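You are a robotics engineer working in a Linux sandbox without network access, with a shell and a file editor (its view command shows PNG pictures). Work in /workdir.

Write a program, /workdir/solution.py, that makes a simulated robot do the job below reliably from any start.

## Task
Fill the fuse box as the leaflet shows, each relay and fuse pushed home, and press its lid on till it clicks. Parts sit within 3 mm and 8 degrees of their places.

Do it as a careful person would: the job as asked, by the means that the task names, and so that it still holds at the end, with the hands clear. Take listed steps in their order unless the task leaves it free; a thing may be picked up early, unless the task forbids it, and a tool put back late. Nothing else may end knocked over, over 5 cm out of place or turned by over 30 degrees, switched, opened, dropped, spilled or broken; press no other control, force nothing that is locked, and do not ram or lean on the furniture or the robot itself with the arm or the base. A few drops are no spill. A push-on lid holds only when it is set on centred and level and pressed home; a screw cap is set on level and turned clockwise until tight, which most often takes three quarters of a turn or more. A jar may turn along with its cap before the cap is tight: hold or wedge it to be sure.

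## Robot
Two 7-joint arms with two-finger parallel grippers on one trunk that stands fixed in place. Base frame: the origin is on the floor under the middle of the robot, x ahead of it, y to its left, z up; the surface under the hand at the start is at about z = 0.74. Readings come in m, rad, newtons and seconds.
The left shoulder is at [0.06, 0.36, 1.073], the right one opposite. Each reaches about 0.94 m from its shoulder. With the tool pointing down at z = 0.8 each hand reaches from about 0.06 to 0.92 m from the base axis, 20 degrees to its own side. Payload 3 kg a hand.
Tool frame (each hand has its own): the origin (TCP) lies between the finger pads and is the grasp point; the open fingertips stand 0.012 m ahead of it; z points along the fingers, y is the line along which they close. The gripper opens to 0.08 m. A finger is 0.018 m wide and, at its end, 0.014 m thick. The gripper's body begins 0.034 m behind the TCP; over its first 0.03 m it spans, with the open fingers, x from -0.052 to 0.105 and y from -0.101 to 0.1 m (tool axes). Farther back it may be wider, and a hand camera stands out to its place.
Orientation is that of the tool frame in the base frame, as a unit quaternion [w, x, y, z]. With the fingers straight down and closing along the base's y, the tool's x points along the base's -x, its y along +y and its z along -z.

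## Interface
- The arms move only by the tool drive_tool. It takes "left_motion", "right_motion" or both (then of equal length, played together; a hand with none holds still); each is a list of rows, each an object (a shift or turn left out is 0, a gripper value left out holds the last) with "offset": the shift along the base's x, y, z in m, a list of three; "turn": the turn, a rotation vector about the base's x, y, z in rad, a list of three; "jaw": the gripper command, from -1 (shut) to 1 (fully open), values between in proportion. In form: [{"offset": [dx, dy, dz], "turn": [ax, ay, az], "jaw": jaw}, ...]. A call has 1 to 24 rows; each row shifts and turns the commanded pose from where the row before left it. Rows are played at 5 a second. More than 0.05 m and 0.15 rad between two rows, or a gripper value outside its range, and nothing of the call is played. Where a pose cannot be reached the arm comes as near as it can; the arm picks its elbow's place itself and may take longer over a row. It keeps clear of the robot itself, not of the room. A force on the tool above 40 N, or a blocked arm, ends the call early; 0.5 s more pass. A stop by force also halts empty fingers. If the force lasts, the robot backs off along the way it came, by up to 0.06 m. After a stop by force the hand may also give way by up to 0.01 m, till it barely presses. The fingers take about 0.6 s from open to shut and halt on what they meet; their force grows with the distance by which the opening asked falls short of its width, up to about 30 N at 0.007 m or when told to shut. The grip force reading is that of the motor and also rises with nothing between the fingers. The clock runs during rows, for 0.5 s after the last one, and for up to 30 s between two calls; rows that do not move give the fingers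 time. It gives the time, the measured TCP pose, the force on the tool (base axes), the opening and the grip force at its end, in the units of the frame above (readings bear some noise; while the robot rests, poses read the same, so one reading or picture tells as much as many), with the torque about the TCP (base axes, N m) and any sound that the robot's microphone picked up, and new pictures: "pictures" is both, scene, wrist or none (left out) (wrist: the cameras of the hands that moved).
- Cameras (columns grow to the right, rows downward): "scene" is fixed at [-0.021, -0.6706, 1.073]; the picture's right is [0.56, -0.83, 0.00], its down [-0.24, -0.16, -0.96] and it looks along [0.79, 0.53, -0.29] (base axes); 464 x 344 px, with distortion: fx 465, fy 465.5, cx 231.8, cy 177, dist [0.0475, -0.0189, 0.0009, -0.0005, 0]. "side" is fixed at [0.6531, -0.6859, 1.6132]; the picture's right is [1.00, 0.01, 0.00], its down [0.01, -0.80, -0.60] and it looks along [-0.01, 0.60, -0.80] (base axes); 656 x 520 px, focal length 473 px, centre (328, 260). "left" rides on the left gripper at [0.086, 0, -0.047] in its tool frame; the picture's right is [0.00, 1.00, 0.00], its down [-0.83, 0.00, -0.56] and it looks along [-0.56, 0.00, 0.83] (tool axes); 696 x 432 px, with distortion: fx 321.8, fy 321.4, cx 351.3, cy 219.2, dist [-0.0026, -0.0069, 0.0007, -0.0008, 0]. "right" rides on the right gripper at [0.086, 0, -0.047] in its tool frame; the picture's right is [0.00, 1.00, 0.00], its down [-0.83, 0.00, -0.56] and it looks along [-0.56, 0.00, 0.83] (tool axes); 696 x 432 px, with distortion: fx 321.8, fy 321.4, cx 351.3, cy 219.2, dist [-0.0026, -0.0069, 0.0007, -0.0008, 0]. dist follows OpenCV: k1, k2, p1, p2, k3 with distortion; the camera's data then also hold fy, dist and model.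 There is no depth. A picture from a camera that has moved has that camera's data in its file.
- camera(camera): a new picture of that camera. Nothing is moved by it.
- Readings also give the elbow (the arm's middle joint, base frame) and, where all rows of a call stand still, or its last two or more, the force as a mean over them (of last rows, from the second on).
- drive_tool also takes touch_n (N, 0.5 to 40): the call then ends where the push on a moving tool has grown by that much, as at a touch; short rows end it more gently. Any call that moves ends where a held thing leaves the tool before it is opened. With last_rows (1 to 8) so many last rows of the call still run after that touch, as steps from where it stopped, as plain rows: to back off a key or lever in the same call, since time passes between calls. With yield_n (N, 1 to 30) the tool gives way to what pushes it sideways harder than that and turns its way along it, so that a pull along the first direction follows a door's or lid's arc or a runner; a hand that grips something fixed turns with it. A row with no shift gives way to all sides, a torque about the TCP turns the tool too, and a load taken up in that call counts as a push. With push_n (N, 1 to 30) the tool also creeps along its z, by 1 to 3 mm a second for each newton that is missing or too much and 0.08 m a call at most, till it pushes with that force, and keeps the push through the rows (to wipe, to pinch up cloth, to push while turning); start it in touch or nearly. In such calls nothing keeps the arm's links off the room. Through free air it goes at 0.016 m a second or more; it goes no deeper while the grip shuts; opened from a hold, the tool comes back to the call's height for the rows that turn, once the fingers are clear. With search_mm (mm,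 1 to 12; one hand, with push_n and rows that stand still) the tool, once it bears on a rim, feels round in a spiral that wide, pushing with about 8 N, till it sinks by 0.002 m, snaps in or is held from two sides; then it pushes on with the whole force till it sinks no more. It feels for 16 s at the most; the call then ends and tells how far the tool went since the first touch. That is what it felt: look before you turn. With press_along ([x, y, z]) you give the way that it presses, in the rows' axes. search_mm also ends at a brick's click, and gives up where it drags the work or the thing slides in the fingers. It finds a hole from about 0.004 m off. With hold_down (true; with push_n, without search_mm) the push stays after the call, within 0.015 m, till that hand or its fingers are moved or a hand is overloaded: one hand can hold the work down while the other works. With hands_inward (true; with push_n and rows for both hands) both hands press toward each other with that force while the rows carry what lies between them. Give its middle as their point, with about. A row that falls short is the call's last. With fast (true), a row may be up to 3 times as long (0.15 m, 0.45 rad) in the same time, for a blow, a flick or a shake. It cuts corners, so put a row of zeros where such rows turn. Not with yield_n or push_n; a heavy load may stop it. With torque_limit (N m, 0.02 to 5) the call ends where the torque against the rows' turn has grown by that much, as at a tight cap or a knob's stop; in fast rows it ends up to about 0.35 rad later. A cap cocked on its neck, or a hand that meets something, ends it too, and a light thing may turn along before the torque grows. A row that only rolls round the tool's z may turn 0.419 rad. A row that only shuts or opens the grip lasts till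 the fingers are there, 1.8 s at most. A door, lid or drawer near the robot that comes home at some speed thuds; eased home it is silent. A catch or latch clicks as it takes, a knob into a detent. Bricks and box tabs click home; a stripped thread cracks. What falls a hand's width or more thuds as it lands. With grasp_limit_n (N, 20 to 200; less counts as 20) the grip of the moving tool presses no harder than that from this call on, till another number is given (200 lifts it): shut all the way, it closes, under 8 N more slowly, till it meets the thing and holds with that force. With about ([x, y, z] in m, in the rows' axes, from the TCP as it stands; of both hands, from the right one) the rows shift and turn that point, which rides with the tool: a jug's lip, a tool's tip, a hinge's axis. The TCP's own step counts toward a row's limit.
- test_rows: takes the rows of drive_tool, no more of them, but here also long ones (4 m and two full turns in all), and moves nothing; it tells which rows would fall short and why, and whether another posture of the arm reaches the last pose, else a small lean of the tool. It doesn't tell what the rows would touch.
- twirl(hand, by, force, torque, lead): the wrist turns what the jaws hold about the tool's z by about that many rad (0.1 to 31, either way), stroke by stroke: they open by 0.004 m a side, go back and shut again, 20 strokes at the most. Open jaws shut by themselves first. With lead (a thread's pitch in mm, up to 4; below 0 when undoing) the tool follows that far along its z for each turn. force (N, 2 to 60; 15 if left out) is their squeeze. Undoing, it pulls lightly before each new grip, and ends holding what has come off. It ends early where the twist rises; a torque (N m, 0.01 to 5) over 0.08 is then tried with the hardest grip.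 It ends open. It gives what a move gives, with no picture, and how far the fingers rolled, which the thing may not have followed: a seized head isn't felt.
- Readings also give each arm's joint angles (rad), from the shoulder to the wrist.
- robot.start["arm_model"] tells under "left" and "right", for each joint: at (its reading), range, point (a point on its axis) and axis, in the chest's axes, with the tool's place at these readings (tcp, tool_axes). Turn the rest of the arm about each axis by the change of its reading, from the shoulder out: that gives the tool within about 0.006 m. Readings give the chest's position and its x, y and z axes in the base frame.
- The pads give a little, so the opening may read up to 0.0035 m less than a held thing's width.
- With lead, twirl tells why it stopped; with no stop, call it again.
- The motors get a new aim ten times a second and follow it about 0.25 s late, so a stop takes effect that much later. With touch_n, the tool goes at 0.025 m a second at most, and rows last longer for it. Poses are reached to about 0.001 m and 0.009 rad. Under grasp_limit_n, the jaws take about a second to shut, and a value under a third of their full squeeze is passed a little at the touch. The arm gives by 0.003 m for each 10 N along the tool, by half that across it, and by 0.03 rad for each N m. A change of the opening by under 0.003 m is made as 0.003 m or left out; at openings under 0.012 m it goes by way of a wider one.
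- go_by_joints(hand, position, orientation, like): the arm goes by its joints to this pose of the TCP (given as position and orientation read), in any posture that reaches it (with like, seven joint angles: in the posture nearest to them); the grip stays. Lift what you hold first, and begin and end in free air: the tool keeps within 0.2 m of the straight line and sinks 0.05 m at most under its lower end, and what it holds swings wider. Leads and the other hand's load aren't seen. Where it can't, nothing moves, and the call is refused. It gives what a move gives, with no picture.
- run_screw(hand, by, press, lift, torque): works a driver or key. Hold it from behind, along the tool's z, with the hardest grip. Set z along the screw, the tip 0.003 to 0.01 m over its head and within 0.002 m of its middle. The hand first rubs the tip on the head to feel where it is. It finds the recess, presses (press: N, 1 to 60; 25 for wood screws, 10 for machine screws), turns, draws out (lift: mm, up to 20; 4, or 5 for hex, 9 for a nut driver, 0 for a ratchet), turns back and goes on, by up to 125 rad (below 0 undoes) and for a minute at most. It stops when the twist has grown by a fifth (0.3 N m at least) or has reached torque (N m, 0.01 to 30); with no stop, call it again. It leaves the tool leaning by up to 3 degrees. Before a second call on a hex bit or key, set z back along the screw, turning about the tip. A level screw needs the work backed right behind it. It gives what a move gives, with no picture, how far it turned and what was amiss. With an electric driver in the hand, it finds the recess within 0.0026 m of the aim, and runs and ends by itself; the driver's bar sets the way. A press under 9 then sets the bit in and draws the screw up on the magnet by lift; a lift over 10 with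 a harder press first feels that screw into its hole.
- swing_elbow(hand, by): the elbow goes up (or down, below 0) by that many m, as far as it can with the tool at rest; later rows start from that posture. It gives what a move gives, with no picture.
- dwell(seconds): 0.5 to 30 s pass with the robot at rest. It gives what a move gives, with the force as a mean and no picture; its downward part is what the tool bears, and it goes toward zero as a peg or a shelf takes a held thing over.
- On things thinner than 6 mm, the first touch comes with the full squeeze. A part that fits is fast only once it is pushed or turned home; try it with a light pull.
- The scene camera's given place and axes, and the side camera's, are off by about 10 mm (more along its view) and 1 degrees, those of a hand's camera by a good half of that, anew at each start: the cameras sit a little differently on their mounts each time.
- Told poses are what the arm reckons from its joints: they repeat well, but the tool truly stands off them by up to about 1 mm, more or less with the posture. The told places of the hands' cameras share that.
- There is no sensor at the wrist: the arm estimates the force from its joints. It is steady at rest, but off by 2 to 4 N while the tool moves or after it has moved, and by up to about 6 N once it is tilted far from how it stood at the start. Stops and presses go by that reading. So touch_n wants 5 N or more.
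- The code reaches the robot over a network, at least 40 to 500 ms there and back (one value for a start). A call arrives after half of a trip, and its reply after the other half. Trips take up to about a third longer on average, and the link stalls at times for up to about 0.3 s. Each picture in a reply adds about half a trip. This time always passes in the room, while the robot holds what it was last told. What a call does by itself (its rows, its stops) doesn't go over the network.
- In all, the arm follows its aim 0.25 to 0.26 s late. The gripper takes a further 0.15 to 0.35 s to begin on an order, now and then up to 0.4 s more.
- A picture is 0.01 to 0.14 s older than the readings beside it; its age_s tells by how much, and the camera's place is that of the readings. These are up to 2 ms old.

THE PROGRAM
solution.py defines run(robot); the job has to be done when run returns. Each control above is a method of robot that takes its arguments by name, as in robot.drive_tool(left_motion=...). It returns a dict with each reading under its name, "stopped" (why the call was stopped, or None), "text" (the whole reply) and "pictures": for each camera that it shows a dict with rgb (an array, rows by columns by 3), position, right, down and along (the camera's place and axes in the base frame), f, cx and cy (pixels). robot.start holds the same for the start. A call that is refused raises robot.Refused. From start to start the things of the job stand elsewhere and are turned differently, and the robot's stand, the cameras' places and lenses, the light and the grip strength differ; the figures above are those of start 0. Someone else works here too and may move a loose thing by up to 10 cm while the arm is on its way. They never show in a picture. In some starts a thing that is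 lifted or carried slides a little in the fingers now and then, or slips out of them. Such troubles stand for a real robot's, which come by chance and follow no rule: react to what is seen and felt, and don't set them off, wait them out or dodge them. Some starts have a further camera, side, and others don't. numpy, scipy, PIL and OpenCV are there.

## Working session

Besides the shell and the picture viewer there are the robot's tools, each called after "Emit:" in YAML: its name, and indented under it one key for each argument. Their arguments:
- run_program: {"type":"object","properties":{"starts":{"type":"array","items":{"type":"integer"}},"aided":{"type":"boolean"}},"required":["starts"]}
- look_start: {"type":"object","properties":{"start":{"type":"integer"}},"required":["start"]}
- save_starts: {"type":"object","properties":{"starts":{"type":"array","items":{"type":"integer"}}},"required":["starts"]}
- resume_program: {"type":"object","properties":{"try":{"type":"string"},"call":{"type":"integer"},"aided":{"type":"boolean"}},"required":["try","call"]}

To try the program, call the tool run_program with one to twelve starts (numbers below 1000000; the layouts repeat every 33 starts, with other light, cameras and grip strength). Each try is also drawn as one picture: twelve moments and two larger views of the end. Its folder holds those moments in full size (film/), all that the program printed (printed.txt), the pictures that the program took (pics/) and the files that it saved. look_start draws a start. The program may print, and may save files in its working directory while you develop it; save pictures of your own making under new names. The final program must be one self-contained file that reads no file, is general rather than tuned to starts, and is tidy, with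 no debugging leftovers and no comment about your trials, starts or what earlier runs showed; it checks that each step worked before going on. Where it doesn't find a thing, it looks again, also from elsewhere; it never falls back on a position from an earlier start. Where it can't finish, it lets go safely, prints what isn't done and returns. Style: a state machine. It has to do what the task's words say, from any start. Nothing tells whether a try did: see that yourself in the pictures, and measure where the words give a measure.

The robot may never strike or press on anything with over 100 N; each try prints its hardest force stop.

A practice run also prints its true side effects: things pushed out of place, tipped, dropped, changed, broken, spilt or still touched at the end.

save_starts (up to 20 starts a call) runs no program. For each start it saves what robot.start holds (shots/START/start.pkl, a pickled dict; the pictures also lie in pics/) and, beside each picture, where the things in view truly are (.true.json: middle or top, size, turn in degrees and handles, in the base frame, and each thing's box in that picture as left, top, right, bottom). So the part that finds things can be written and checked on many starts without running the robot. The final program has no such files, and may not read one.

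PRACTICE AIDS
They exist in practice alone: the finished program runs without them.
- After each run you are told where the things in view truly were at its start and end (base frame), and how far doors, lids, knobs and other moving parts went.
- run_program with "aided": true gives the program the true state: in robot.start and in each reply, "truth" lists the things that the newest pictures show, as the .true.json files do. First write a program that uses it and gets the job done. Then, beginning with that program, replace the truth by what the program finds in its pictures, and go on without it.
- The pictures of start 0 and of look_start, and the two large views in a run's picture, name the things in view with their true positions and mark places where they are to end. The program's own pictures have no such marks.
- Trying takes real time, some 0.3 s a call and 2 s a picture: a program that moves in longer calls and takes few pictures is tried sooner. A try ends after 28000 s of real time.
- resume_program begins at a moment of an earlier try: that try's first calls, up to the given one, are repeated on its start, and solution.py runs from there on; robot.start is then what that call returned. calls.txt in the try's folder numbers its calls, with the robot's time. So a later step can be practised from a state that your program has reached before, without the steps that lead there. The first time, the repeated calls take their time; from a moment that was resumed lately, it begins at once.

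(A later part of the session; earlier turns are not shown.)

Emit:
run_program:
  starts: [2,3,0,1,28,5]

```text
start 2: the program ran to its end; ended at 802 s after 467 calls; force stops 0; side effects: fb cartridge is still touched; picture: runs/014_start2/film.png
truly, at the start (base frame, m): square relay middle [0.445, 0.206, 0.754], turned 0.0 degrees; square relay middle [0.808, -0.125, 0.754], turned -129.0 degrees; square relay middle [0.806, 0.185, 0.754], turned 91.0 degrees; square relay middle [0.476, -0.021, 0.754], turned 21.0 degrees; narrow relay middle [0.608, 0.105, 0.753], turned -23.0 degrees; narrow relay middle [0.444, 0.109, 0.748], turned -21.0 degrees; narrow relay middle [0.618, 0.371, 0.748], turned -114.0 degrees; cartridge fuse middle [0.433, -0.13, 0.746], turned 70.0 degrees; cartridge fuse middle [0.465, -0.3, 0.746], turned 180.0 degrees; cartridge fuse middle [0.38, -0.287, 0.746], turned 180.0 degrees; cartridge fuse middle [0.758, -0.065, 0.746], turned 67.0 degrees; cartridge fuse middle [0.532, -0.105, 0.75], turned 180.0 degrees; maxi fuse middle [0.482, -0.251, 0.744], turned -178.0 degrees; maxi fuse middle [0.637, -0.427, 0.744], turned 44.0 degrees; maxi fuse middle [0.566, -0.402, 0.746], turned -166.0 degrees; maxi fuse middle [0.66, -0.196, 0.749], turned -91.0 degrees
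truly, at the end (base frame, m): square relay middle [0.679, 0.03, 0.798], turned 180.0 degrees; square relay middle [0.679, -0.132, 0.798], turned 180.0 degrees; square relay middle [0.679, -0.078, 0.798], turned 180.0 degrees; square relay middle [0.679, -0.024, 0.798], turned 180.0 degrees; narrow relay middle [0.635, 0.045, 0.798], turned 0.0 degrees; narrow relay middle [0.635, 0.015, 0.798], turned 0.0 degrees; narrow relay middle [0.635, -0.014, 0.798], turned -180.0 degrees; cartridge fuse middle [0.635, -0.047, 0.796], turned -180.0 degrees; cartridge fuse middle [0.635, -0.072, 0.795], turned 180.0 degrees; cartridge fuse middle [0.592, -0.053, 1.004], turned 1.0 degrees; cartridge fuse middle [0.758, -0.065, 0.746], turned 67.0 degrees; cartridge fuse middle [0.532, -0.105, 0.75], turned 180.0 degrees; maxi fuse middle [0.482, -0.251, 0.744], turned -178.0 degrees; maxi fuse middle [0.637, -0.427, 0.744], turned 44.0 degrees; maxi fuse middle [0.566, -0.402, 0.746], turned -166.0 degrees; maxi fuse middle [0.66, -0.196, 0.749], turned -91.0 degrees
seated 9 snaps 9 clock 801.6 real 910 SLID 102; SLID 267; INT HAND_OVER 417 the held thing left the tool; ; FOUND False [('yellow', 'car', np.float64(0.89), [418, -146, 747], [1.0, 0.0, 0.0])]; INT INSERT 445 fell short; INT PUT_DOWN 447 fell short; INT PUT_DOWN 449 fell short; INT PUT_DOWN 451 fell short; INT PUT_DOWN 453 fell short; INT PUT_DOWN 455 fell short; INT PUT_DOWN 457 fell short; INT PUT_DOWN 459 fell short; Traceback (most recent call last):
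  File "solution.py", line 2074, in run
    try: job.run()
         ~~~~~~~^^
  File "solution.py", line 1513, in run
    checkpoint(self, state)  #dev
    ~~~~~~~~~~^^^^^^^^^^^^^
  File "solution.py", line 2066, in checkpoint
    if job.given_up or job.tries['recover']>8: raise RuntimeError('dev abort')
                                               ^^^^^^^^^^^^^^^^^^^^^^^^^^^^^^^
RuntimeError: dev abort

start 3: the program ran to its end; ended at 1361 s after 785 calls; force stops 0; side effects: none; picture: runs/014_start3/film.png
truly, at the start (base frame, m): square relay middle [0.744, 0.076, 0.754], turned 32.0 degrees; square relay middle [0.747, 0.188, 0.754], turned -90.0 degrees; square relay middle [0.512, 0.287, 0.755], turned -127.0 degrees; square relay middle [0.45, -0.013, 0.754], turned -178.0 degrees; narrow relay middle [0.637, 0.101, 0.752], turned -90.0 degrees; narrow relay middle [0.419, 0.352, 0.748], turned 92.0 degrees; narrow relay middle [0.688, 0.292, 0.748], turned -84.0 degrees; cartridge fuse middle [0.445, -0.233, 0.746], turned 20.0 degrees; cartridge fuse middle [0.491, -0.356, 0.746], turned -98.0 degrees; cartridge fuse middle [0.62, -0.435, 0.746], turned -91.0 degrees; cartridge fuse middle [0.765, -0.093, 0.746], turned 56.0 degrees; cartridge fuse middle [0.455, 0.053, 0.746], turned 164.0 degrees; maxi fuse middle [0.749, -0.15, 0.744], turned -58.0 degrees; maxi fuse middle [0.393, -0.147, 0.744], turned 176.0 degrees; maxi fuse middle [0.731, -0.213, 0.744], turned -113.0 degrees; maxi fuse middle [0.388, -0.092, 0.744], turned 162.0 degrees
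truly, at the end (base frame, m): square relay middle [0.63, 0.03, 0.798], turned 179.0 degrees; square relay middle [0.629, -0.132, 0.798], turned -180.0 degrees; square relay middle [0.629, -0.078, 0.798], turned 180.0 degrees; square relay middle [0.629, -0.024, 0.798], turned 180.0 degrees; narrow relay middle [0.585, -0.014, 0.798], turned 180.0 degrees; narrow relay middle [0.585, 0.016, 0.798], turned 0.0 degrees; narrow relay middle [0.585, 0.044, 0.798], turned 1.0 degrees; cartridge fuse middle [0.585, -0.047, 0.795], turned 180.0 degrees; cartridge fuse middle [0.585, -0.072, 0.796], turned -180.0 degrees; cartridge fuse middle [0.585, -0.097, 0.796], turned -180.0 degrees; cartridge fuse middle [0.585, -0.122, 0.796], turned 180.0 degrees; cartridge fuse middle [0.585, -0.147, 0.795], turned 179.0 degrees; maxi fuse middle [0.541, 0.039, 0.795], turned 180.0 degrees; maxi fuse middle [0.541, 0.003, 0.795], turned 180.0 degrees; maxi fuse middle [0.541, -0.105, 0.795], turned 180.0 degrees; maxi fuse middle [0.541, -0.069, 0.794], turned 180.0 degrees
All parts are pushed home and the lid is on.
seated 18 snaps 19 clock 1361.1 real 1510 SLID 146; SLID 211; LID True [-0.200 0.200 -2.3]

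start 0: the program ran to its end; ended at 1557 s after 762 calls; force stops 8, the hardest at 66 N; side effects: fb maxi is still touched; picture: runs/014_start0/film.png
truly, at the start (base frame, m): square relay middle [0.673, 0.345, 0.754], turned -75.0 degrees; square relay middle [0.764, -0.128, 0.754], turned -171.0 degrees; square relay middle [0.738, 0.312, 0.754], turned 67.0 degrees; square relay middle [0.785, 0.008, 0.754], turned -113.0 degrees; narrow relay middle [0.786, 0.143, 0.748], turned -112.0 degrees; narrow relay middle [0.492, -0.003, 0.748], turned 152.0 degrees; narrow relay middle [0.696, 0.102, 0.752], turned -165.0 degrees; cartridge fuse middle [0.438, -0.225, 0.746], turned -131.0 degrees; cartridge fuse middle [0.503, -0.127, 0.746], turned 102.0 degrees; cartridge fuse middle [0.507, -0.22, 0.746], turned 65.0 degrees; cartridge fuse middle [0.755, -0.386, 0.746], turned -73.0 degrees; cartridge fuse middle [0.547, -0.311, 0.746], turned -68.0 degrees; maxi fuse middle [0.731, -0.467, 0.744], turned -91.0 degrees; maxi fuse middle [0.781, -0.201, 0.744], turned -99.0 degrees; maxi fuse middle [0.624, -0.206, 0.747], turned 90.0 degrees; maxi fuse middle [0.658, -0.46, 0.744], turned 88.0 degrees
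truly, at the end (base frame, m): square relay middle [0.414, -0.01, 0.79], turned 144.0 degrees; square relay middle [0.445, 0.034, 0.79], turned 145.0 degrees; square relay middle [0.476, 0.079, 0.79], turned 145.0 degrees; square relay middle [0.383, -0.054, 0.79], turned 146.0 degrees; narrow relay middle [0.448, 0.115, 0.79], turned -35.0 degrees; narrow relay middle [0.432, 0.092, 0.79], turned 145.0 degrees; narrow relay middle [0.415, 0.068, 0.79], turned 145.0 degrees; cartridge fuse middle [0.396, 0.041, 0.788], turned 145.0 degrees; cartridge fuse middle [0.338, -0.041, 0.788], turned 145.0 degrees; cartridge fuse middle [0.367, 0.0, 0.788], turned 145.0 degrees; cartridge fuse middle [0.353, -0.02, 0.788], turned 145.0 degrees; cartridge fuse middle [0.382, 0.021, 0.788], turned 145.0 degrees; maxi fuse middle [0.409, 0.137, 0.786], turned 145.0 degrees; maxi fuse middle [0.389, 0.107, 0.786], turned 145.0 degrees; maxi fuse middle [0.725, -0.205, 0.744], turned 3.0 degrees; maxi fuse middle [0.446, -0.052, 0.81], turned -151.0 degrees
seated 15 snaps 15 clock 1556.4 real 1706 DRAG max True [130.0 0.0] [128.0 0.0] 20; FOUND False [('green', 'max', np.float64(0.97), [719, -206, 746], [1.0, -0.0, -0.0])]; SLID 145; INT HAND_OVER 176 the held thing left the tool; ; FOUND False [('black', 'squ', np.float64(0.76), [440, 134, 754], [1.0, 0.0, 0.0])]; SLID 681; MISS 684 blue max 12.1; INT INSERT 691 the force on the tool passed i; INT PUT_DOWN 694 the force on the tool passed i; UNSEEN 702; FOUND False [('blue', 'max', np.float64(0.99), [515, -70, 746], [1.0, 0.0, -0.0])]; BLOCKED 715; INT PUT_DOWN 726 the force on the tool passed i; INT PUT_DOWN 729 the force on the tool passed i; INT PUT_DOWN 732 the force on the tool passed i; INT PUT_DOWN 735 the force on the tool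 passed i; INT PUT_DOWN 738 the force on the tool passed i; INT PUT_DOWN 741 the force on the tool passed i; Traceback (most recent call last):
  File "solution.py", line 2074, in run
    try: job.run()
         ~~~~~~~^^
  File "solution.py", line 1513, in run
    checkpoint(self, state)  #dev
    ~~~~~~~~~~^^^^^^^^^^^^^
  File "solution.py", line 2066, in checkpoint
    if job.given_up or job.tries['recover']>8: raise RuntimeError('dev abort')
                                               ^^^^^^^^^^^^^^^^^^^^^^^^^^^^^^^
RuntimeError: dev abort

start 1: the program ran to its end; ended at 1670 s after 909 calls; force stops 0; side effects: none; picture: runs/014_start1/film.png
truly, at the start (base frame, m): square relay middle [0.815, 0.24, 0.754], turned 169.0 degrees; square relay middle [0.753, 0.21, 0.754], turned -60.0 degrees; square relay middle [0.597, 0.249, 0.758], turned -90.0 degrees; square relay middle [0.787, 0.421, 0.754], turned 101.0 degrees; narrow relay middle [0.432, 0.164, 0.748], turned 133.0 degrees; narrow relay middle [0.705, 0.455, 0.75], turned 66.0 degrees; narrow relay middle [0.814, 0.317, 0.748], turned -157.0 degrees; cartridge fuse middle [0.784, 0.036, 0.746], turned -14.0 degrees; cartridge fuse middle [0.514, 0.056, 0.746], turned 115.0 degrees; cartridge fuse middle [0.772, 0.1, 0.746], turned -119.0 degrees; cartridge fuse middle [0.609, -0.053, 0.747], turned -112.0 degrees; cartridge fuse middle [0.497, 0.125, 0.746], turned -119.0 degrees; maxi fuse middle [0.749, -0.148, 0.744], turned 42.0 degrees; maxi fuse middle [0.609, -0.254, 0.746], turned -90.0 degrees; maxi fuse middle [0.42, 0.0, 0.744], turned -23.0 degrees; maxi fuse middle [0.661, -0.048, 0.749], turned 80.0 degrees
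truly, at the end (base frame, m): square relay middle [0.679, 0.181, 0.798], turned -180.0 degrees; square relay middle [0.678, 0.019, 0.798], turned -180.0 degrees; square relay middle [0.679, 0.073, 0.798], turned 180.0 degrees; square relay middle [0.679, 0.127, 0.798], turned -180.0 degrees; narrow relay middle [0.635, 0.195, 0.798], turned 180.0 degrees; narrow relay middle [0.635, 0.166, 0.798], turned 0.0 degrees; narrow relay middle [0.635, 0.137, 0.798], turned -180.0 degrees; cartridge fuse middle [0.635, 0.104, 0.796], turned -180.0 degrees; cartridge fuse middle [0.634, 0.004, 0.795], turned -180.0 degrees; cartridge fuse middle [0.634, 0.054, 0.796], turned 180.0 degrees; cartridge fuse middle [0.634, 0.029, 0.795], turned -180.0 degrees; cartridge fuse middle [0.635, 0.079, 0.796], turned -180.0 degrees; maxi fuse middle [0.591, 0.19, 0.794], turned 180.0 degrees; maxi fuse middle [0.591, 0.154, 0.794], turned 180.0 degrees; maxi fuse middle [0.591, 0.118, 0.794], turned 180.0 degrees; maxi fuse middle [0.591, 0.082, 0.794], turned 0.0 degrees
All parts are pushed home and the lid is on.
seated 18 snaps 19 clock 1670.2 real 1734 SLID 229; INT HAND_OVER 272 the held thing left the tool; ; FOUND False [('brown', 'nar', np.float64(0.89), [341, 319, 748], [0.0, 1.0, 0.0])]; EMPTY 393; FOUND False [('pink', 'car', np.float64(0.94), [444, -91, 746], [1.0, 0.0, 0.0])]; SLID 654; NOHAND 654; DRAG None True [-60.0 4.0] [-58.0 4.0] 22; LIDMOVED 863; LID True [-0.600 0.700 -1.5]

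start 28: the program ran to its end; ended at 542 s after 296 calls; force stops 0; side effects: fb micro is still touched; picture: runs/014_start28/film.png
truly, at the start (base frame, m): square relay middle [0.645, 0.425, 0.754], turned -19.0 degrees; square relay middle [0.634, 0.156, 0.761], turned 91.0 degrees; square relay middle [0.785, 0.149, 0.754], turned -136.0 degrees; square relay middle [0.558, 0.231, 0.754], turned -152.0 degrees; narrow relay middle [0.539, 0.151, 0.75], turned 178.0 degrees; narrow relay middle [0.795, 0.265, 0.748], turned -30.0 degrees; narrow relay middle [0.534, 0.356, 0.748], turned 77.0 degrees; cartridge fuse middle [0.515, -0.226, 0.746], turned 58.0 degrees; cartridge fuse middle [0.548, -0.172, 0.746], turned -141.0 degrees; cartridge fuse middle [0.757, -0.163, 0.746], turned 131.0 degrees; cartridge fuse middle [0.731, -0.247, 0.746], turned 94.0 degrees; cartridge fuse middle [0.7, -0.399, 0.746], turned 120.0 degrees; maxi fuse middle [0.577, -0.357, 0.747], turned -138.0 degrees; maxi fuse middle [0.495, -0.046, 0.744], turned 26.0 degrees; maxi fuse middle [0.793, 0.012, 0.744], turned 63.0 degrees; maxi fuse middle [0.793, -0.066, 0.744], turned -59.0 degrees
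truly, at the end (base frame, m): square relay middle [0.679, -0.027, 0.798], turned -180.0 degrees; square relay middle [0.679, -0.081, 0.798], turned 180.0 degrees; square relay middle [0.68, 0.081, 0.798], turned 180.0 degrees; square relay middle [0.679, 0.027, 0.798], turned -180.0 degrees; narrow relay middle [0.539, 0.151, 0.75], turned 178.0 degrees; narrow relay middle [0.616, 0.041, 1.0], turned -1.0 degrees; narrow relay middle [0.635, 0.095, 0.798], turned 0.0 degrees; cartridge fuse middle [0.515, -0.226, 0.746], turned 58.0 degrees; cartridge fuse middle [0.548, -0.172, 0.746], turned -141.0 degrees; cartridge fuse middle [0.757, -0.163, 0.746], turned 131.0 degrees; cartridge fuse middle [0.731, -0.247, 0.746], turned 94.0 degrees; cartridge fuse middle [0.7, -0.399, 0.746], turned 120.0 degrees; maxi fuse middle [0.577, -0.357, 0.747], turned -138.0 degrees; maxi fuse middle [0.495, -0.046, 0.744], turned 26.0 degrees; maxi fuse middle [0.793, 0.012, 0.744], turned 63.0 degrees; maxi fuse middle [0.793, -0.066, 0.744], turned -59.0 degrees
seated 5 snaps 5 clock 541.9 real 769 INT INSERT 273 fell short; INT PUT_DOWN 275 fell short; INT PUT_DOWN 277 fell short; INT PUT_DOWN 279 fell short; INT PUT_DOWN 281 fell short; INT PUT_DOWN 283 fell short; INT PUT_DOWN 285 fell short; INT PUT_DOWN 287 fell short; INT PUT_DOWN 289 fell short; Traceback (most recent call last):
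  File "solution.py", line 2074, in run
    try: job.run()
         ~~~~~~~^^
  File "solution.py", line 1513, in run
    checkpoint(self, state)  #dev
    ~~~~~~~~~~^^^^^^^^^^^^^
  File "solution.py", line 2066, in checkpoint
    if job.given_up or job.tries['recover']>8: raise RuntimeError('dev abort')
                                               ^^^^^^^^^^^^^^^^^^^^^^^^^^^^^^^
RuntimeError: dev abort

start 5: the program ran to its end; ended at 1073 s after 593 calls; force stops 1, the hardest at 40 N; side effects: fb cartridge is still touched; picture: runs/014_start5/film.png
truly, at the start (base frame, m): square relay middle [0.462, 0.307, 0.754], turned -42.0 degrees; square relay middle [0.753, -0.002, 0.754], turned -175.0 degrees; square relay middle [0.722, 0.128, 0.754], turned 14.0 degrees; square relay middle [0.454, -0.04, 0.754], turned 17.0 degrees; narrow relay middle [0.753, 0.185, 0.748], turned -157.0 degrees; narrow relay middle [0.41, 0.06, 0.748], turned -117.0 degrees; narrow relay middle [0.481, 0.03, 0.752], turned 3.0 degrees; cartridge fuse middle [0.441, -0.096, 0.746], turned 37.0 degrees; cartridge fuse middle [0.598, -0.199, 0.746], turned -171.0 degrees; cartridge fuse middle [0.743, -0.066, 0.746], turned -17.0 degrees; cartridge fuse middle [0.557, -0.198, 0.747], turned -99.0 degrees; cartridge fuse middle [0.485, -0.438, 0.746], turned 26.0 degrees; maxi fuse middle [0.655, -0.459, 0.744], turned -92.0 degrees; maxi fuse middle [0.455, -0.371, 0.744], turned 99.0 degrees; maxi fuse middle [0.465, -0.21, 0.744], turned -130.0 degrees; maxi fuse middle [0.411, -0.183, 0.744], turned 0.0 degrees
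truly, at the end (base frame, m): square relay middle [0.628, -0.078, 0.798], turned -180.0 degrees; square relay middle [0.628, -0.131, 0.798], turned -180.0 degrees; square relay middle [0.629, 0.031, 0.798], turned 180.0 degrees; square relay middle [0.629, -0.023, 0.798], turned 179.0 degrees; narrow relay middle [0.584, 0.045, 0.798], turned -180.0 degrees; narrow relay middle [0.584, 0.016, 0.798], turned 0.0 degrees; narrow relay middle [0.584, -0.013, 0.798], turned 0.0 degrees; cartridge fuse middle [0.542, -0.08, 0.994], turned -180.0 degrees; cartridge fuse middle [0.604, -0.199, 0.746], turned 169.0 degrees; cartridge fuse middle [0.584, -0.096, 0.796], turned -180.0 degrees; cartridge fuse middle [0.584, -0.046, 0.795], turned -180.0 degrees; cartridge fuse middle [0.584, -0.071, 0.795], turned -180.0 degrees; maxi fuse middle [0.655, -0.459, 0.744], turned -92.0 degrees; maxi fuse middle [0.455, -0.371, 0.744], turned 99.0 degrees; maxi fuse middle [0.465, -0.21, 0.744], turned -130.0 degrees; maxi fuse middle [0.411, -0.183, 0.744], turned 0.0 degrees
seated 10 snaps 10 clock 1072.5 real 1204 DRAG car True [-56.0 -32.0] [-54.0 -32.0] 20; FOUND False [('pink', 'car', np.float64(0.94), [501, -223, 747], [-0.1, 1.0, -0.1])]; DRAG car True [95.0 0.0] [6.0 1.000] 20; FOUND False [('green', 'car', np.float64(0.9), [608, -199, 747], [1.0, 0.1, -0.1])]; SLID 190; INT PUT_DOWN 263 the held thing left the tool; ; INT SEARCH 264 the held thing left the tool; ; INT HAND_OVER 322 the held thing left the tool; ; FOUND False [('blue', 'nar', np.float64(0.76), [320, -48, 748], [0.0, 1.0, 0.0]), ('brown', 'nar', np.float64(0.57), [444, 50, 753], [0.0, 0.0, -1.0])]; INT PICK 544 the held thing left the tool; ; FOUND False [('pink', 'car', np.float64(0.98), [423, -119, 747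], [0.0, 1.0, 0.0])]; INT INSERT 575 fell short; INT PUT_DOWN 577 fell short; INT PUT_DOWN 579 fell short; INT PUT_DOWN 581 fell short; INT PUT_DOWN 583 fell short; Traceback (most recent call last):
  File "solution.py", line 2074, in run
    try: job.run()
         ~~~~~~~^^
  File "solution.py", line 1513, in run
    checkpoint(self, state)  #dev
    ~~~~~~~~~~^^^^^^^^^^^^^
  File "solution.py", line 2066, in checkpoint
    if job.given_up or job.tries['recover']>8: raise RuntimeError('dev abort')
                                               ^^^^^^^^^^^^^^^^^^^^^^^^^^^^^^^
RuntimeError: dev abort
```

```bash
cd /workdir && grep -n -B22 -A12 "INT INSERT" runs/014_start28/log.txt | cut -c1-260 | head -60
```

```text
329-      #256 l 7 t495 [444.8 0.357 850.8] F [-0.600 0.200 0.500] w22.4 q [0.3, 0.3, 0.4, 2.3, -0.2, 0.5, -0.7]  
330-held 0.68 [-1.9 0.038 0.933] [0.000 0.794 0.000] free 0.60 [-2.5 0.054 1.156] [0.000 3.2 0.000] 0.0224
331-      #258 l 7 t498 [458.5 -0.603 880.9] F [-0.800 -1.9 1.6] w22.4 q [-0.6, 0.8, 1.2, 2.5, 0.3, -0.0, -1.6]  
332-      #259 r 13 t501 [460.8 -32.8 969.4] F [-0.300 0.900 3.0] w31.4 q [2.1, -0.6, -1.5, 2.6, 0.4, 0.2, -1.5]  
333-offer score 0.72
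334-offered [-0.156 -0.697 0.053] [-0.313 0.036 0.099]
335-      #261 r 2 t503 [458.8 -39.4 905.1] F [-2.1 2.5 1.8] w31.4 q [2.3, -0.7, -1.8, 2.6, 0.4, 0.1, -1.6]  
336-      #262 r 1 t504 [458.1 -38.9 907.1] F [-2.1 1.6 1.400] w31.4 q [2.3, -0.7, -1.8, 2.6, 0.4, 0.1, -1.6]  
337-      #263 r 1 t505 [458.8 -37.6 907.2] F [-1.400 2.2 0.900] w31.4 q [2.3, -0.7, -1.8, 2.6, 0.4, 0.1, -1.6]  
338-      #264 r 1 t506 [458.8 -37.6 907.2] F [-1.5 2.2 1.000] w31.4 q [2.3, -0.7, -1.8, 2.6, 0.4, 0.1, -1.6]  
339-      #265 r 6 t508 [459.0 -26.5 894.3] F [0.400 1.200 4.1] w31.4 q [2.4, -0.8, -1.8, 2.6, 0.4, 0.0, -1.6]  
340-take [0.926 -0.352 -0.695] False
341-      #266 r 1 t509 [458.8 -26.0 894.4] F [0.700 1.400 3.9] w22.2 q [2.4, -0.8, -1.8, 2.6, 0.4, 0.0, -1.6]  
342-      #267 l 1 t510 [458.8 -0.903 880.7] F [0.400 -0.800 0.0] w34.4 q [-0.6, 0.8, 1.2, 2.5, 0.3, -0.0, -1.6]  
343-      #268 r 1 t511 [458.6 -57.9 924.4] F [0.900 3.3 1.5] w22.2 q [2.2, -0.7, -1.7, 2.6, 0.4, 0.1, -1.6]  
344-      #269 l 3 t512 [458.9 118.5 930.5] F [-0.500 -1.5 1.8] w34.4 q [-1.3, 0.7, 1.6, 2.7, 0.3, 0.2, -1.6]  
345-== INSERT 512.5 brown narrow relay (socket at 0, 66 mm)
346-      #270 l 12 t516 [369.6 598.9 980.4] F [-0.300 -0.800 0.500] w34.4 q [-2.7, 0.8, 2.0, 2.6, -0.8, 1.1, -0.4]  
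347-unwind left [-0.442, -0.346, -0.225, 2.688, -0.106, 0.794, -0.93] [0.212 -0.303 0.056] None
348-      #271 r 7 t523 [464.8 -31.0 848.4] F [-0.200 0.200 0.800] w22.2 q [2.9, -0.5, -2.2, 2.3, -0.7, 0.7, -0.4]  
349-held 0.70 [-0.540 -0.296 2.3] [-0.000 -0.050 0.000] free 0.74 [-1.9 -0.292 4.1] [-0.000 4.8 -0.000] 0.0222
350-      #273 r 5 t526 [613.9 51.0 868.6] F [-0.500 1.9 0.900] w22.2 q [2.9, -1.6, -1.6, 1.5, -1.6, 1.6, -0.3]  
351:INT INSERT 273 fell short
352-== RECOVER 525.7 brown narrow relay (socket at 0, 66 mm)
353-      #274 r 1 t527 [613.9 50.2 899.0] F [0.900 0.700 -0.100] w22.2 q [2.9, -1.5, -1.6, 1.5, -1.5, 1.6, -0.3]  
354-== PUT_DOWN 526.6 brown narrow relay (socket at 0, 66 mm)
355-      #275 r 9 t528 [613.7 50.5 899.0] F [0.800 0.500 0.700] w22.2 q [2.9, -1.5, -1.6, 1.5, -1.5, 1.6, -0.3]  
356-INT PUT_DOWN 275 fell short
357-== RECOVER 527.6 brown narrow relay (socket at 0, 66 mm)
358-      #276 r 1 t529 [614.6 50.4 929.7] F [1.200 2.1 1.000] w22.2 q [2.9, -1.4, -1.6, 1.5, -1.4, 1.6, -0.3]  
359-== PUT_DOWN 528.6 brown narrow relay (socket at 0, 66 mm)
360-      #277 r 9 t530 [614.4 50.4 929.2] F [1.300 1.7 0.900] w22.2 q [2.9, -1.4, -1.6, 1.5, -1.4, 1.6, -0.3]  
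361-INT PUT_DOWN 277 fell short
362-== RECOVER 529.6 brown narrow relay (socket at 0, 66 mm)
363-      #278 r 1 t530 [614.7 49.3 951.4] F [1.000 1.100 1.300] w22.2 q [2.9, -1.3, -1.6, 1.5, -1.3, 1.6, -0.3]  
```

```bash
cd /workdir && grep -n -B16 -A32 "MISS 684" runs/014_start0/log.txt | cut -c1-300
```

```text
920-take [0.103 -0.067 -0.891] False
921-      #675 l 1 t1435 [461.9 21.1 887.7] F [0.400 1.200 1.200] w8.1 q [0.3, 0.2, 0.3, 2.4, 1.5, 0.6, -0.8]  
922-      #676 r 1 t1436 [460.4 -1.146 879.4] F [-1.100 1.7 1.7] w40.3 q [-0.7, 0.9, 1.2, 2.5, -0.3, -0.0, -1.0]  
923-      #677 l 1 t1437 [462.4 53.4 918.4] F [0.800 0.500 -1.000] w8.1 q [0.3, 0.1, 0.3, 2.5, 1.4, 0.7, -0.7]  
924-      #678 r 3 t1439 [460.6 -120.9 928.9] F [-0.800 1.300 1.7] w40.3 q [-1.3, 0.9, 1.4, 2.7, -0.4, 0.2, -1.1]  
925-== INSERT 1438.9 blue maxi fuse (socket at -44, -18 mm)
926-      #679 r 12 t1442 [370.8 -601.1 978.4] F [-0.300 -0.200 2.2] w40.3 q [-2.7, 0.7, 2.0, 2.6, -0.8, 1.0, -0.4]  
927-unwind right [-0.452, -0.342, -0.213, 2.686, -0.105, 0.791, -0.927] [0.513 -0.046 0.217] None
928-      #680 l 14 t1451 [465.4 30.8 850.6] F [0.200 -0.500 1.8] w8.1 q [0.5, 0.3, 0.2, 2.3, -0.1, 0.5, -0.8]  
929-held 0.66 [0.343 -0.025 -0.326] [0.000 -0.024 -0.000] free 0.80 [3.7 0.156 -5.1] [0.000 -7.3 -0.000] 0.0081
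930-SLID 681
931-      #682 l 5 t1454 [592.0 -73.1 861.7] F [-0.300 0.300 1.100] w8.1 q [0.6, 0.7, 0.1, 1.6, -0.2, 1.0, -0.7]  
932-      #683 l 1 t1455 [591.3 -74.2 823.9] F [-0.600 -0.700 0.800] w8.1 q [0.6, 0.8, 0.1, 1.6, -0.2, 0.9, -0.7]  
933-      #684 l 5 t1464 [589.2 -73.8 819.0] F [0.500 0.600 2.9] w8.1 q [0.6, 0.8, 0.1, 1.6, -0.3, 0.9, -0.7] stopped in row 5 (left hand): it sank and bears again, or is held from two sides; the commanded pose is now the measured one 
934-    stopped in row 5 (left hand): it sank and bears again, or is held from two sides; the commanded pose is now the measured one e
935-IN blue maxi fuse (socket at -44, -18 mm) left False [-0.004 0.200 17.0] [-2.1 0.600 12.1] [0.500 0.600 2.9] 9.3
936:MISS 684 blue max 12.1
937-      #685 l 1 t1466 [590.0 -75.1 856.8] F [-0.200 0.0 -9.8] w8.4 q [0.6, 0.7, 0.1, 1.6, -0.2, 1.0, -0.7]  
938-== INSERT 1465.5 blue maxi fuse (socket at -44, -18 mm)
939-      #686 l 5 t1467 [463.7 25.9 854.2] F [-3.7 -6.7 1.5] w10.1 q [0.5, 0.3, 0.2, 2.3, -0.1, 0.5, -0.8]  
940-held 0.67 [0.235 1.5 0.427] [0.000 -0.018 0.000] free 0.63 [1.487 1.5 -2.0] [0.000 -6.2 -0.000] 0.0101
941-      #688 l 5 t1470 [591.6 -75.1 862.8] F [0.600 0.300 0.600] w8.1 q [0.6, 0.7, 0.1, 1.6, -0.2, 1.0, -0.7]  
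942-      #689 l 1 t1471 [593.6 -76.0 832.4] F [1.100 2.3 17.8] w8.1 q [0.6, 0.8, 0.1, 1.5, -0.2, 0.9, -0.7]  
943-      #690 l 1 t1472 [594.0 -76.0 832.1] F [4.6 1.400 29.5] w8.1 q [0.6, 0.8, 0.1, 1.6, -0.2, 0.9, -0.7]  
944-      #691 l 1 t1474 [595.0 -76.8 835.3] F [0.300 -0.100 8.2] w8.1 q [0.6, 0.8, 0.1, 1.6, -0.2, 0.9, -0.7] stopped in row 1 (left hand): the force on the tool passed its limit at 41 N (the readings are from after the stop); the commanded pose is now the measured one 
945-INT INSERT 691 the force on the tool passed i
946-== RECOVER 1473.6 blue maxi fuse (socket at -44, -18 mm)
947-      #692 l 1 t1475 [594.4 -76.2 861.1] F [0.900 -0.100 1.000] w8.1 q [0.6, 0.7, 0.2, 1.6, -0.2, 1.0, -0.7]  
948-== PUT_DOWN 1474.8 blue maxi fuse (socket at -44, -18 mm)
949-      #693 l 7 t1477 [444.0 -92.3 834.6] F [7.0 2.4 31.7] w8.4 q [1.0, 0.9, 0.0, 1.3, -0.6, 1.7, -0.5]  
950-      #694 l 1 t1478 [445.4 -94.0 832.4] F [-0.400 1.8 5.4] w8.1 q [1.0, 0.9, 0.0, 1.3, -0.6, 1.7, -0.5] stopped in row 1 (left hand): the force on the tool passed its limit at 42 N (the readings are from after the stop); the commanded pose is now the measured one 
951-INT PUT_DOWN 694 the force on the tool passed i
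952-== RECOVER 1478.4 blue maxi fuse (socket at -44, -18 mm)
953-      #695 l 1 t1480 [445.0 -92.6 862.2] F [-0.500 0.800 3.4] w8.1 q [1.0, 0.9, 0.0, 1.3, -0.6, 1.7, -0.5]  
954-== PUT_DOWN 1479.6 blue maxi fuse (socket at -44, -18 mm)
955-      #696 l 7 t1482 [440.0 -89.4 886.4] F [-2.3 3.0 3.2] w8.1 q [1.3, 1.1, -0.1, 1.3, -1.0, 2.1, -0.7]  
956-      #697 l 2 t1484 [440.4 -89.4 841.4] F [-1.8 2.7 4.5] w8.1 q [1.3, 1.2, -0.1, 1.2, -1.0, 2.1, -0.7]  
957-      #698 l 6 t1486 [440.1 -89.2 826.1] F [-1.400 2.2 4.9] w8.1 q [1.3, 1.2, -0.1, 1.2, -1.0, 2.1, -0.7]  
958-put [0.440 -0.090 0.826] [-0.270 0.831 -0.299] None
959-      #699 l 1 t1487 [440.1 -89.3 826.2] F [-1.400 2.1 5.0] w18.3 q [1.3, 1.2, -0.1, 1.2, -1.0, 2.1, -0.7]  
960-      #700 l 2 t1488 [440.0 -89.2 885.9] F [-1.000 1.400 3.5] w18.3 q [1.3, 1.1, -0.1, 1.3, -1.0, 2.1, -0.7]  
961-== CHOOSE 1488.2 blue maxi fuse (socket at -44, -18 mm)
962-== APPROACH 1488.2 blue maxi fuse (socket at -44, -18 mm)
963-      #701 l 14 t1492 [449.3 -74.0 820.5] F [0.400 0.400 2.0] w21.2 q [0.5, 0.5, 0.3, 2.1, -0.3, 0.6, -1.1]  
964-UNSEEN 702
965-== SEARCH 1491.9 blue maxi fuse (socket at -44, -18 mm)
966-      #703 l 16 t1497 [369.2 600.9 980.2] F [-0.100 -1.000 0.900] w21.2 q [-0.4, -0.3, -0.2, 2.7, -0.1, 0.8, -0.9]  
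967-      #704 r 12 t1500 [444.9 -83.6 955.0] F [-0.100 -0.100 1.200] w80.0 q [0.0, 0.1, 0.5, 2.3, 0.1, 1.0, 0.5]  
968-      #706 r 10 t1504 [438.0 -99.2 954.1] F [-0.100 0.200 1.6] w80.0 q [0.1, -0.0, 0.6, 2.4, -0.1, 0.9, -0.5]  
```

```bash
cd /workdir && for s in 0 1 2 3 5 28; do echo == $s; grep -E "^(held|IN |SLID|MISS|== HAND_OVER)" runs/014_start$s/log.txt | python -c "
import sys,re
L=[l.strip() for l in sys.stdin]
for i,l in enumerate(L):
    if l.startswith('SLID'):
        print('   ',L[i-2][:60]); print('   ',L[i-1]); 
        for k in range(i+1,min(i+4,len(L))):
            if L[k].startswith('=='): break
            print('        ',L[k])
"; done
```

```text
== 0
    held 0.66 [0.348 -0.041 0.532] [0.000 -0.501 -0.000] free 0.
    held 0.47 [0.452 0.316 3.1] [-0.000 -0.491 0.000] free 0.63 [2.5 -0.045 0.560] [-0.000 -3.0 0.000] 0.0273
         IN grey square relay (socket at 44, 27 mm) left True [0.596 0.846 16.9] [0.296 -0.654 1.374] [1.300 -0.400 0.900] 4.0
    held 0.85 [0.468 -0.067 -0.832] [0.000 1.360 0.000] free 0.8
    held 0.66 [0.343 -0.025 -0.326] [0.000 -0.024 -0.000] free 0.80 [3.7 0.156 -5.1] [0.000 -7.3 -0.000] 0.0081
         IN blue maxi fuse (socket at -44, -18 mm) left False [-0.004 0.200 17.0] [-2.1 0.600 12.1] [0.500 0.600 2.9] 9.3
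         MISS 684 blue max 12.1
         held 0.67 [0.235 1.5 0.427] [0.000 -0.018 0.000] free 0.63 [1.487 1.5 -2.0] [0.000 -6.2 -0.000] 0.0101
== 1
    == HAND_OVER 448.7 blue narrow relay (socket at 0, 95 mm)
    held 0.66 [3.3 -0.119 -0.031] [0.000 0.335 -0.000] free 0.82 [0.659 -0.167 1.433] [0.000 4.9 -0.000] 0.0221
         held 0.75 [0.413 0.069 -0.472] [0.000 -0.075 0.000] free 0.78 [0.051 0.067 -0.640] [-0.000 -3.8 0.000] 0.0221
         IN blue narrow relay (socket at 0, 95 mm) left True [0.656 0.153 15.8] [0.656 0.453 0.816] [0.600 -0.400 0.700] 4.3
    == HAND_OVER 1225.4 yellow maxi fuse (socket at -44, 54 mm)
    held 0.43 [-0.891 0.076 -0.124] [0.000 -0.978 0.000] free 0.64 [-2.3 -0.064 4.2] [0.000 -13.9 0.000] 0.0281
== 2
    held 0.60 [-0.869 0.026 0.440] [-0.000 -0.392 -0.000] free 0
    held 0.46 [0.418 0.519 4.7] [0.000 -0.146 0.000] free 0.64 [2.5 0.045 1.5] [0.000 -2.4 0.000] 0.0271
         IN grey square relay (socket at 44, 27 mm) left True [0.220 -0.559 15.4] [-0.080 -0.659 0.827] [0.200 0.700 0.800] 4.6
    held 0.70 [-2.4 0.027 1.204] [0.000 1.6 -0.000] free 0.69 [-
    held 0.51 [-0.243 0.338 0.880] [-0.000 0.052 -0.000] free 0.74 [-3.1 0.189 4.6] [-0.000 5.9 -0.000] 0.0221
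         IN brown narrow relay (socket at 0, 66 mm) right False [0.306 0.139 16.7] [0.206 1.239 2.3] [-1.100 1.000 2.2] 3.6
== 3
    held 0.56 [0.954 0.164 0.169] [-0.000 0.284 -0.000] free 0.5
    held 0.60 [0.342 -0.237 1.7] [0.000 -0.375 -0.000] free 0.72 [2.9 0.013 -0.727] [-0.000 0.455 0.000] 0.0271
         IN black square relay (socket at 44, -27 mm) right True [-0.093 -0.064 16.9] [-0.293 1.5 -0.085] [0.0 -0.700 0.400] 4.9
    == HAND_OVER 372.3 blue narrow relay (socket at 0, 95 mm)
    held 0.54 [-1.290 -0.050 1.9] [-0.000 -0.251 -0.000] free 0.72 [-1.6 -0.119 1.280] [-0.000 8.3 -0.000] 0.0223
         held 0.80 [0.754 0.016 -1.9] [-0.000 0.107 -0.000] free 0.82 [1.9 0.024 -2.2] [-0.000 4.3 0.000] 0.0223
         IN blue narrow relay (socket at 0, 95 mm) right True [0.402 -0.804 15.7] [-0.198 0.196 0.418] [-1.7 0.700 3.0] 4.3
== 5
    held 0.61 [-0.508 0.099 0.500] [0.000 -1.5 0.000] free 0.62 
    held 0.58 [0.472 0.043 6.8] [-0.000 0.301 0.000] free 0.72 [1.171 -0.272 4.8] [0.000 -6.2 0.000] 0.0271
         IN black square relay (socket at 44, -27 mm) left False [0.307 -0.724 16.1] [-0.593 -2.4 0.796] [1.200 -1.8 -2.9] 4.6
== 28
```

```bash
cd /workdir && for s in 0 1 2 3 5 28; do echo == $s; grep -E "^IN " runs/014_start$s/log.txt | sed -E 's/\(socket at//; s/relay|fuse//' | cut -c4-200; done | head -100
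```

```text
== 0
black square   44, 81 mm) right True [-0.405 0.032 15.4] [-0.205 1.6 0.122] [-2.5 -0.800 3.2] 4.0
grey square   44, 27 mm) left True [0.596 0.846 16.9] [0.296 -0.654 1.374] [1.300 -0.400 0.900] 4.0
black square   44, -27 mm) right True [-0.413 -0.058 16.3] [-0.013 2.5 -0.804] [-1.7 -1.400 6.1] 5.0
grey square   44, -81 mm) left True [-0.051 0.293 16.3] [-0.251 -2.1 -1.451] [-0.900 1.5 2.2] 4.4
blue narrow   0, 95 mm) right True [-0.199 0.360 15.9] [-1.7 1.9 0.215] [-0.800 -1.8 6.2] 6.9
brown narrow   0, 66 mm) left True [-0.146 0.084 15.6] [-1.046 0.184 0.353] [-1.000 0.100 1.9] 4.6
blue narrow   0, 37 mm) left True [-0.116 0.372 16.1] [-1.116 0.372 0.299] [-2.4 -0.700 2.6] 4.7
pink cartridge   0, 4 mm) left True [0.033 -0.408 12.2] [-0.267 0.392 0.240] [-0.200 -0.400 2.7] 3.7
green cartridge   0, -21 mm) left True [-0.704 0.183 12.8] [-1.104 -0.117 -0.040] [0.400 0.200 2.4] 8.1
yellow cartridge   0, -46 mm) right True [-0.021 0.480 11.7] [-0.321 1.180 -1.302] [0.100 -1.7 2.8] 5.9
pink cartridge   0, -71 mm) left True [0.253 -0.396 11.8] [0.353 0.504 0.523] [0.600 1.000 3.2] 3.6
green cartridge   0, -96 mm) right True [0.070 0.478 11.9] [-0.230 -0.222 -0.058] [-0.300 -1.100 1.000] 10.5
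red maxi   -44, 90 mm) left True [0.087 -0.449 16.2] [-0.013 -0.849 0.453] [-1.100 -0.500 2.8] 3.6
yellow maxi   -44, 54 mm) left True [0.174 0.292 16.2] [0.274 -0.208 1.9] [0.700 -0.900 1.6] 4.0
green maxi   -44, 18 mm) left True [0.338 -0.099 17.0] [-0.162 -0.399 -0.282] [-1.300 1.000 3.7] 3.9
blue maxi   -44, -18 mm) left False [-0.004 0.200 17.0] [-2.1 0.600 12.1] [0.500 0.600 2.9] 9.3
== 1
black square   44, 81 mm) left True [0.236 -0.012 16.1] [-0.064 -0.612 1.145] [-1.8 0.0 2.1] 3.9
grey square   44, 27 mm) right True [0.096 -0.231 15.4] [-0.204 0.569 -0.057] [-1.5 0.400 0.500] 3.4
black square   44, -27 mm) right True [0.336 -0.095 15.7] [0.836 3.0 -1.045] [-4.7 -1.400 3.1] 6.3
grey square   44, -81 mm) left True [-0.509 0.097 15.5] [0.491 0.597 1.224] [-1.200 0.100 2.2] 3.9
blue narrow   0, 95 mm) left True [0.656 0.153 15.8] [0.656 0.453 0.816] [0.600 -0.400 0.700] 4.3
brown narrow   0, 66 mm) right True [0.184 0.019 15.8] [0.284 1.119 0.486] [-1.400 -0.600 1.8] 3.8
blue narrow   0, 37 mm) left True [-0.065 0.702 15.4] [0.035 0.402 0.442] [0.400 -0.300 1.9] 3.9
pink cartridge   0, 4 mm) left True [0.372 0.038 11.7] [0.272 0.338 -0.245] [1.300 -1.000 1.100] 4.6
green cartridge   0, -21 mm) right True [0.106 0.472 12.6] [0.006 -1.5 -0.506] [-2.2 -0.300 1.400] 9.7
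yellow cartridge   0, -46 mm) left True [0.378 0.013 11.3] [-1.322 -0.187 -0.511] [-0.700 -0.300 2.7] 10.3
pink cartridge   0, -71 mm) left True [-0.576 0.077 12.3] [-0.276 0.277 -0.835] [0.500 -0.500 1.400] 6.1
green cartridge   0, -96 mm) right True [0.522 -0.075 12.8] [-1.178 0.225 -0.109] [-0.400 -0.400 3.5] 6.7
red maxi   -44, 90 mm) left True [0.273 0.141 16.3] [-1.027 -0.159 -0.496] [0.900 0.600 1.8] 4.8
yellow maxi   -44, 54 mm) left True [0.079 -0.603 15.9] [0.279 0.897 0.192] [0.400 -0.300 0.300] 3.7
green maxi   -44, 18 mm) left True [0.092 -0.407 16.3] [-0.408 -0.107 -0.637] [0.0 -0.800 1.7] 3.7
blue maxi   -44, -18 mm) right True [0.226 0.077 15.5] [-0.374 0.877 -1.041] [-2.1 0.200 3.3] 4.4
green maxi   -44, -54 mm) right True [0.364 -0.104 16.0] [-0.036 -0.104 -0.613] [-1.5 1.5 2.1] 3.8
orange maxi   -44, -90 mm) left True [0.032 0.123 16.5] [-0.768 -0.377 -0.158] [-0.100 -1.400 1.300] 3.7
== 2
black square   44, 81 mm) right True [-0.252 0.005 16.2] [-0.052 3.3 -1.219] [-1.6 -0.300 2.3] 6.2
grey square   44, 27 mm) left True [0.220 -0.559 15.4] [-0.080 -0.659 0.827] [0.200 0.700 0.800] 4.6
black square   44, -27 mm) right True [0.107 -0.354 16.5] [0.507 3.1 -0.967] [-0.100 1.7 3.2] 5.3
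grey square   44, -81 mm) left True [-0.033 -0.203 15.8] [0.767 -0.103 1.009] [-0.600 0.900 1.000] 4.0
blue narrow   0, 95 mm) right True [0.831 -0.214 16.4] [0.731 -0.314 1.7] [0.400 0.200 2.1] 4.0
brown narrow   0, 66 mm) right False [0.306 0.139 16.7] [0.206 1.239 2.3] [-1.100 1.000 2.2] 3.6
blue narrow   0, 37 mm) left True [-0.158 0.488 16.4] [-0.058 -0.012 0.529] [-0.900 0.500 3.8] 3.8
pink cartridge   0, 4 mm) right True [0.321 -0.079 11.6] [-0.079 0.421 -0.951] [-0.200 0.700 3.4] 8.3
green cartridge   0, -21 mm) left True [-0.201 0.070 12.1] [-0.301 -0.730 -0.192] [-1.100 0.800 2.1] 7.3
== 3
black square   44, 81 mm) right True [0.632 -0.252 16.6] [0.132 2.5 -0.176] [-2.3 -0.700 1.9] 4.1
grey square   44, 27 mm) left True [1.070 3.3 15.7] [-0.230 0.437 1.180] [-0.100 0.800 4.7] 5.5
black square   44, -27 mm) right True [-0.093 -0.064 16.9] [-0.293 1.5 -0.085] [0.0 -0.700 0.400] 4.9
grey square   44, -81 mm) left True [-1.495 -1.7 16.6] [0.605 0.352 0.936] [-0.100 -0.300 3.9] 7.9
blue narrow   0, 95 mm) right True [0.402 -0.804 15.7] [-0.198 0.196 0.418] [-1.7 0.700 3.0] 4.3
brown narrow   0, 66 mm) right True [3.4 0.831 16.3] [0.143 1.7 0.237] [-0.200 1.9 1.9] 6.4
blue narrow   0, 37 mm) left True [0.071 -0.567 15.7] [0.371 0.833 0.937] [-1.000 1.5 5.3] 3.7
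pink cartridge   0, 4 mm) left True [-3.3 1.310 11.7] [-0.115 0.410 -0.706] [1.000 0.100 3.1] 5.5
green cartridge   0, -21 mm) left True [-0.074 -0.630 12.3] [-0.474 -0.430 -0.069] [-0.500 -0.100 4.1] 8.0
yellow cartridge   0, -46 mm) left True [1.7 -1.9 12.4] [-0.535 -0.052 0.443] [-0.400 1.300 4.3] 6.8
pink cartridge   0, -71 mm) right True [-0.449 -0.591 12.4] [0.351 0.709 -0.952] [-0.900 0.300 1.7] 5.1
green cartridge   0, -96 mm) right True [-0.566 4.1 12.1] [0.234 0.370 -0.310] [-1.300 1.100 2.7] 5.8
red maxi   -44, 90 mm) left True [0.695 0.002 16.6] [-0.605 -0.498 -0.679] [-0.300 1.200 5.6] 4.4
yellow maxi   -44, 54 mm) left True [-1.252 -2.8 15.8] [-0.252 -1.6 -1.000] [-0.200 1.200 3.8] 4.4
green maxi   -44, 18 mm) left True [-0.264 0.260 16.1] [-0.164 -0.240 -0.152] [-0.500 0.500 5.6] 3.5
blue maxi   -44, -18 mm) left True [2.4 1.6 16.5] [-0.488 -0.503 -0.520] [0.900 0.100 3.8] 6.1
green maxi   -44, -54 mm) left True [-0.082 -0.050 16.1] [-0.282 -0.150 0.284] [-1.000 1.6 5.4] 3.6
orange maxi   -44, -90 mm) right True [-3.9 -1.118 16.2] [-0.916 0.382 -0.147] [1.200 0.600 0.200] 5.3
== 5
black square   44, 81 mm) right True [-1.247 -0.107 16.3] [-0.047 0.693 0.896] [0.0 0.300 1.100] 3.8
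grey square   44, 27 mm) left True [0.036 0.425 15.6] [-0.364 0.125 0.919] [-0.800 -1.200 4.2] 4.0
black square   44, -27 mm) left False [0.307 -0.724 16.1] [-0.593 -2.4 0.796] [1.200 -1.8 -2.9] 4.6
grey square   44, -81 mm) left True [-0.052 0.422 15.6] [0.048 -0.678 0.665] [-0.900 -0.700 2.8] 3.9
blue narrow   0, 95 mm) left True [-0.292 -0.350 16.6] [0.308 -0.650 3.2] [-1.200 0.100 1.5] 3.5
brown narrow   0, 66 mm) right True [0.027 0.302 15.8] [0.127 0.502 0.063] [-0.100 -1.000 1.9] 4.0
blue narrow   0, 37 mm) left True [0.561 -0.083 15.9] [0.661 -0.283 0.775] [1.300 0.700 1.5] 3.9
pink cartridge   0, 4 mm) left True [-0.567 -0.264 11.9] [0.733 -1.264 -0.173] [1.200 -0.800 4.7] 6.6
green cartridge   0, -21 mm) left True [-0.461 -0.212 12.4] [0.239 -0.312 0.104] [-0.900 -0.500 3.1] 6.0
yellow cartridge   0, -46 mm) left True [-0.421 -0.141 12.5] [-1.321 0.959 -0.231] [0.300 -0.100 1.7] 10.7
== 28
black square   44, 81 mm) right True [0.550 0.053 16.3] [0.650 2.4 -0.701] [-0.500 -0.300 2.0] 4.4
grey square   44, 27 mm) right True [0.993 2.9 16.1] [0.593 0.615 0.616] [-0.300 0.700 3.0] 5.1
black square   44, -27 mm) left True [1.008 0.465 16.3] [0.408 -2.4 -0.326] [-1.5 -0.500 1.8] 5.7
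grey square   44, -81 mm) right True [-0.952 -1.290 16.1] [-0.752 -0.190 1.299] [-0.700 2.1 3.6] 3.6
blue narrow   0, 95 mm) right True [-0.034 0.268 16.8] [-0.134 0.568 0.909] [-1.6 1.100 1.9] 3.9
```

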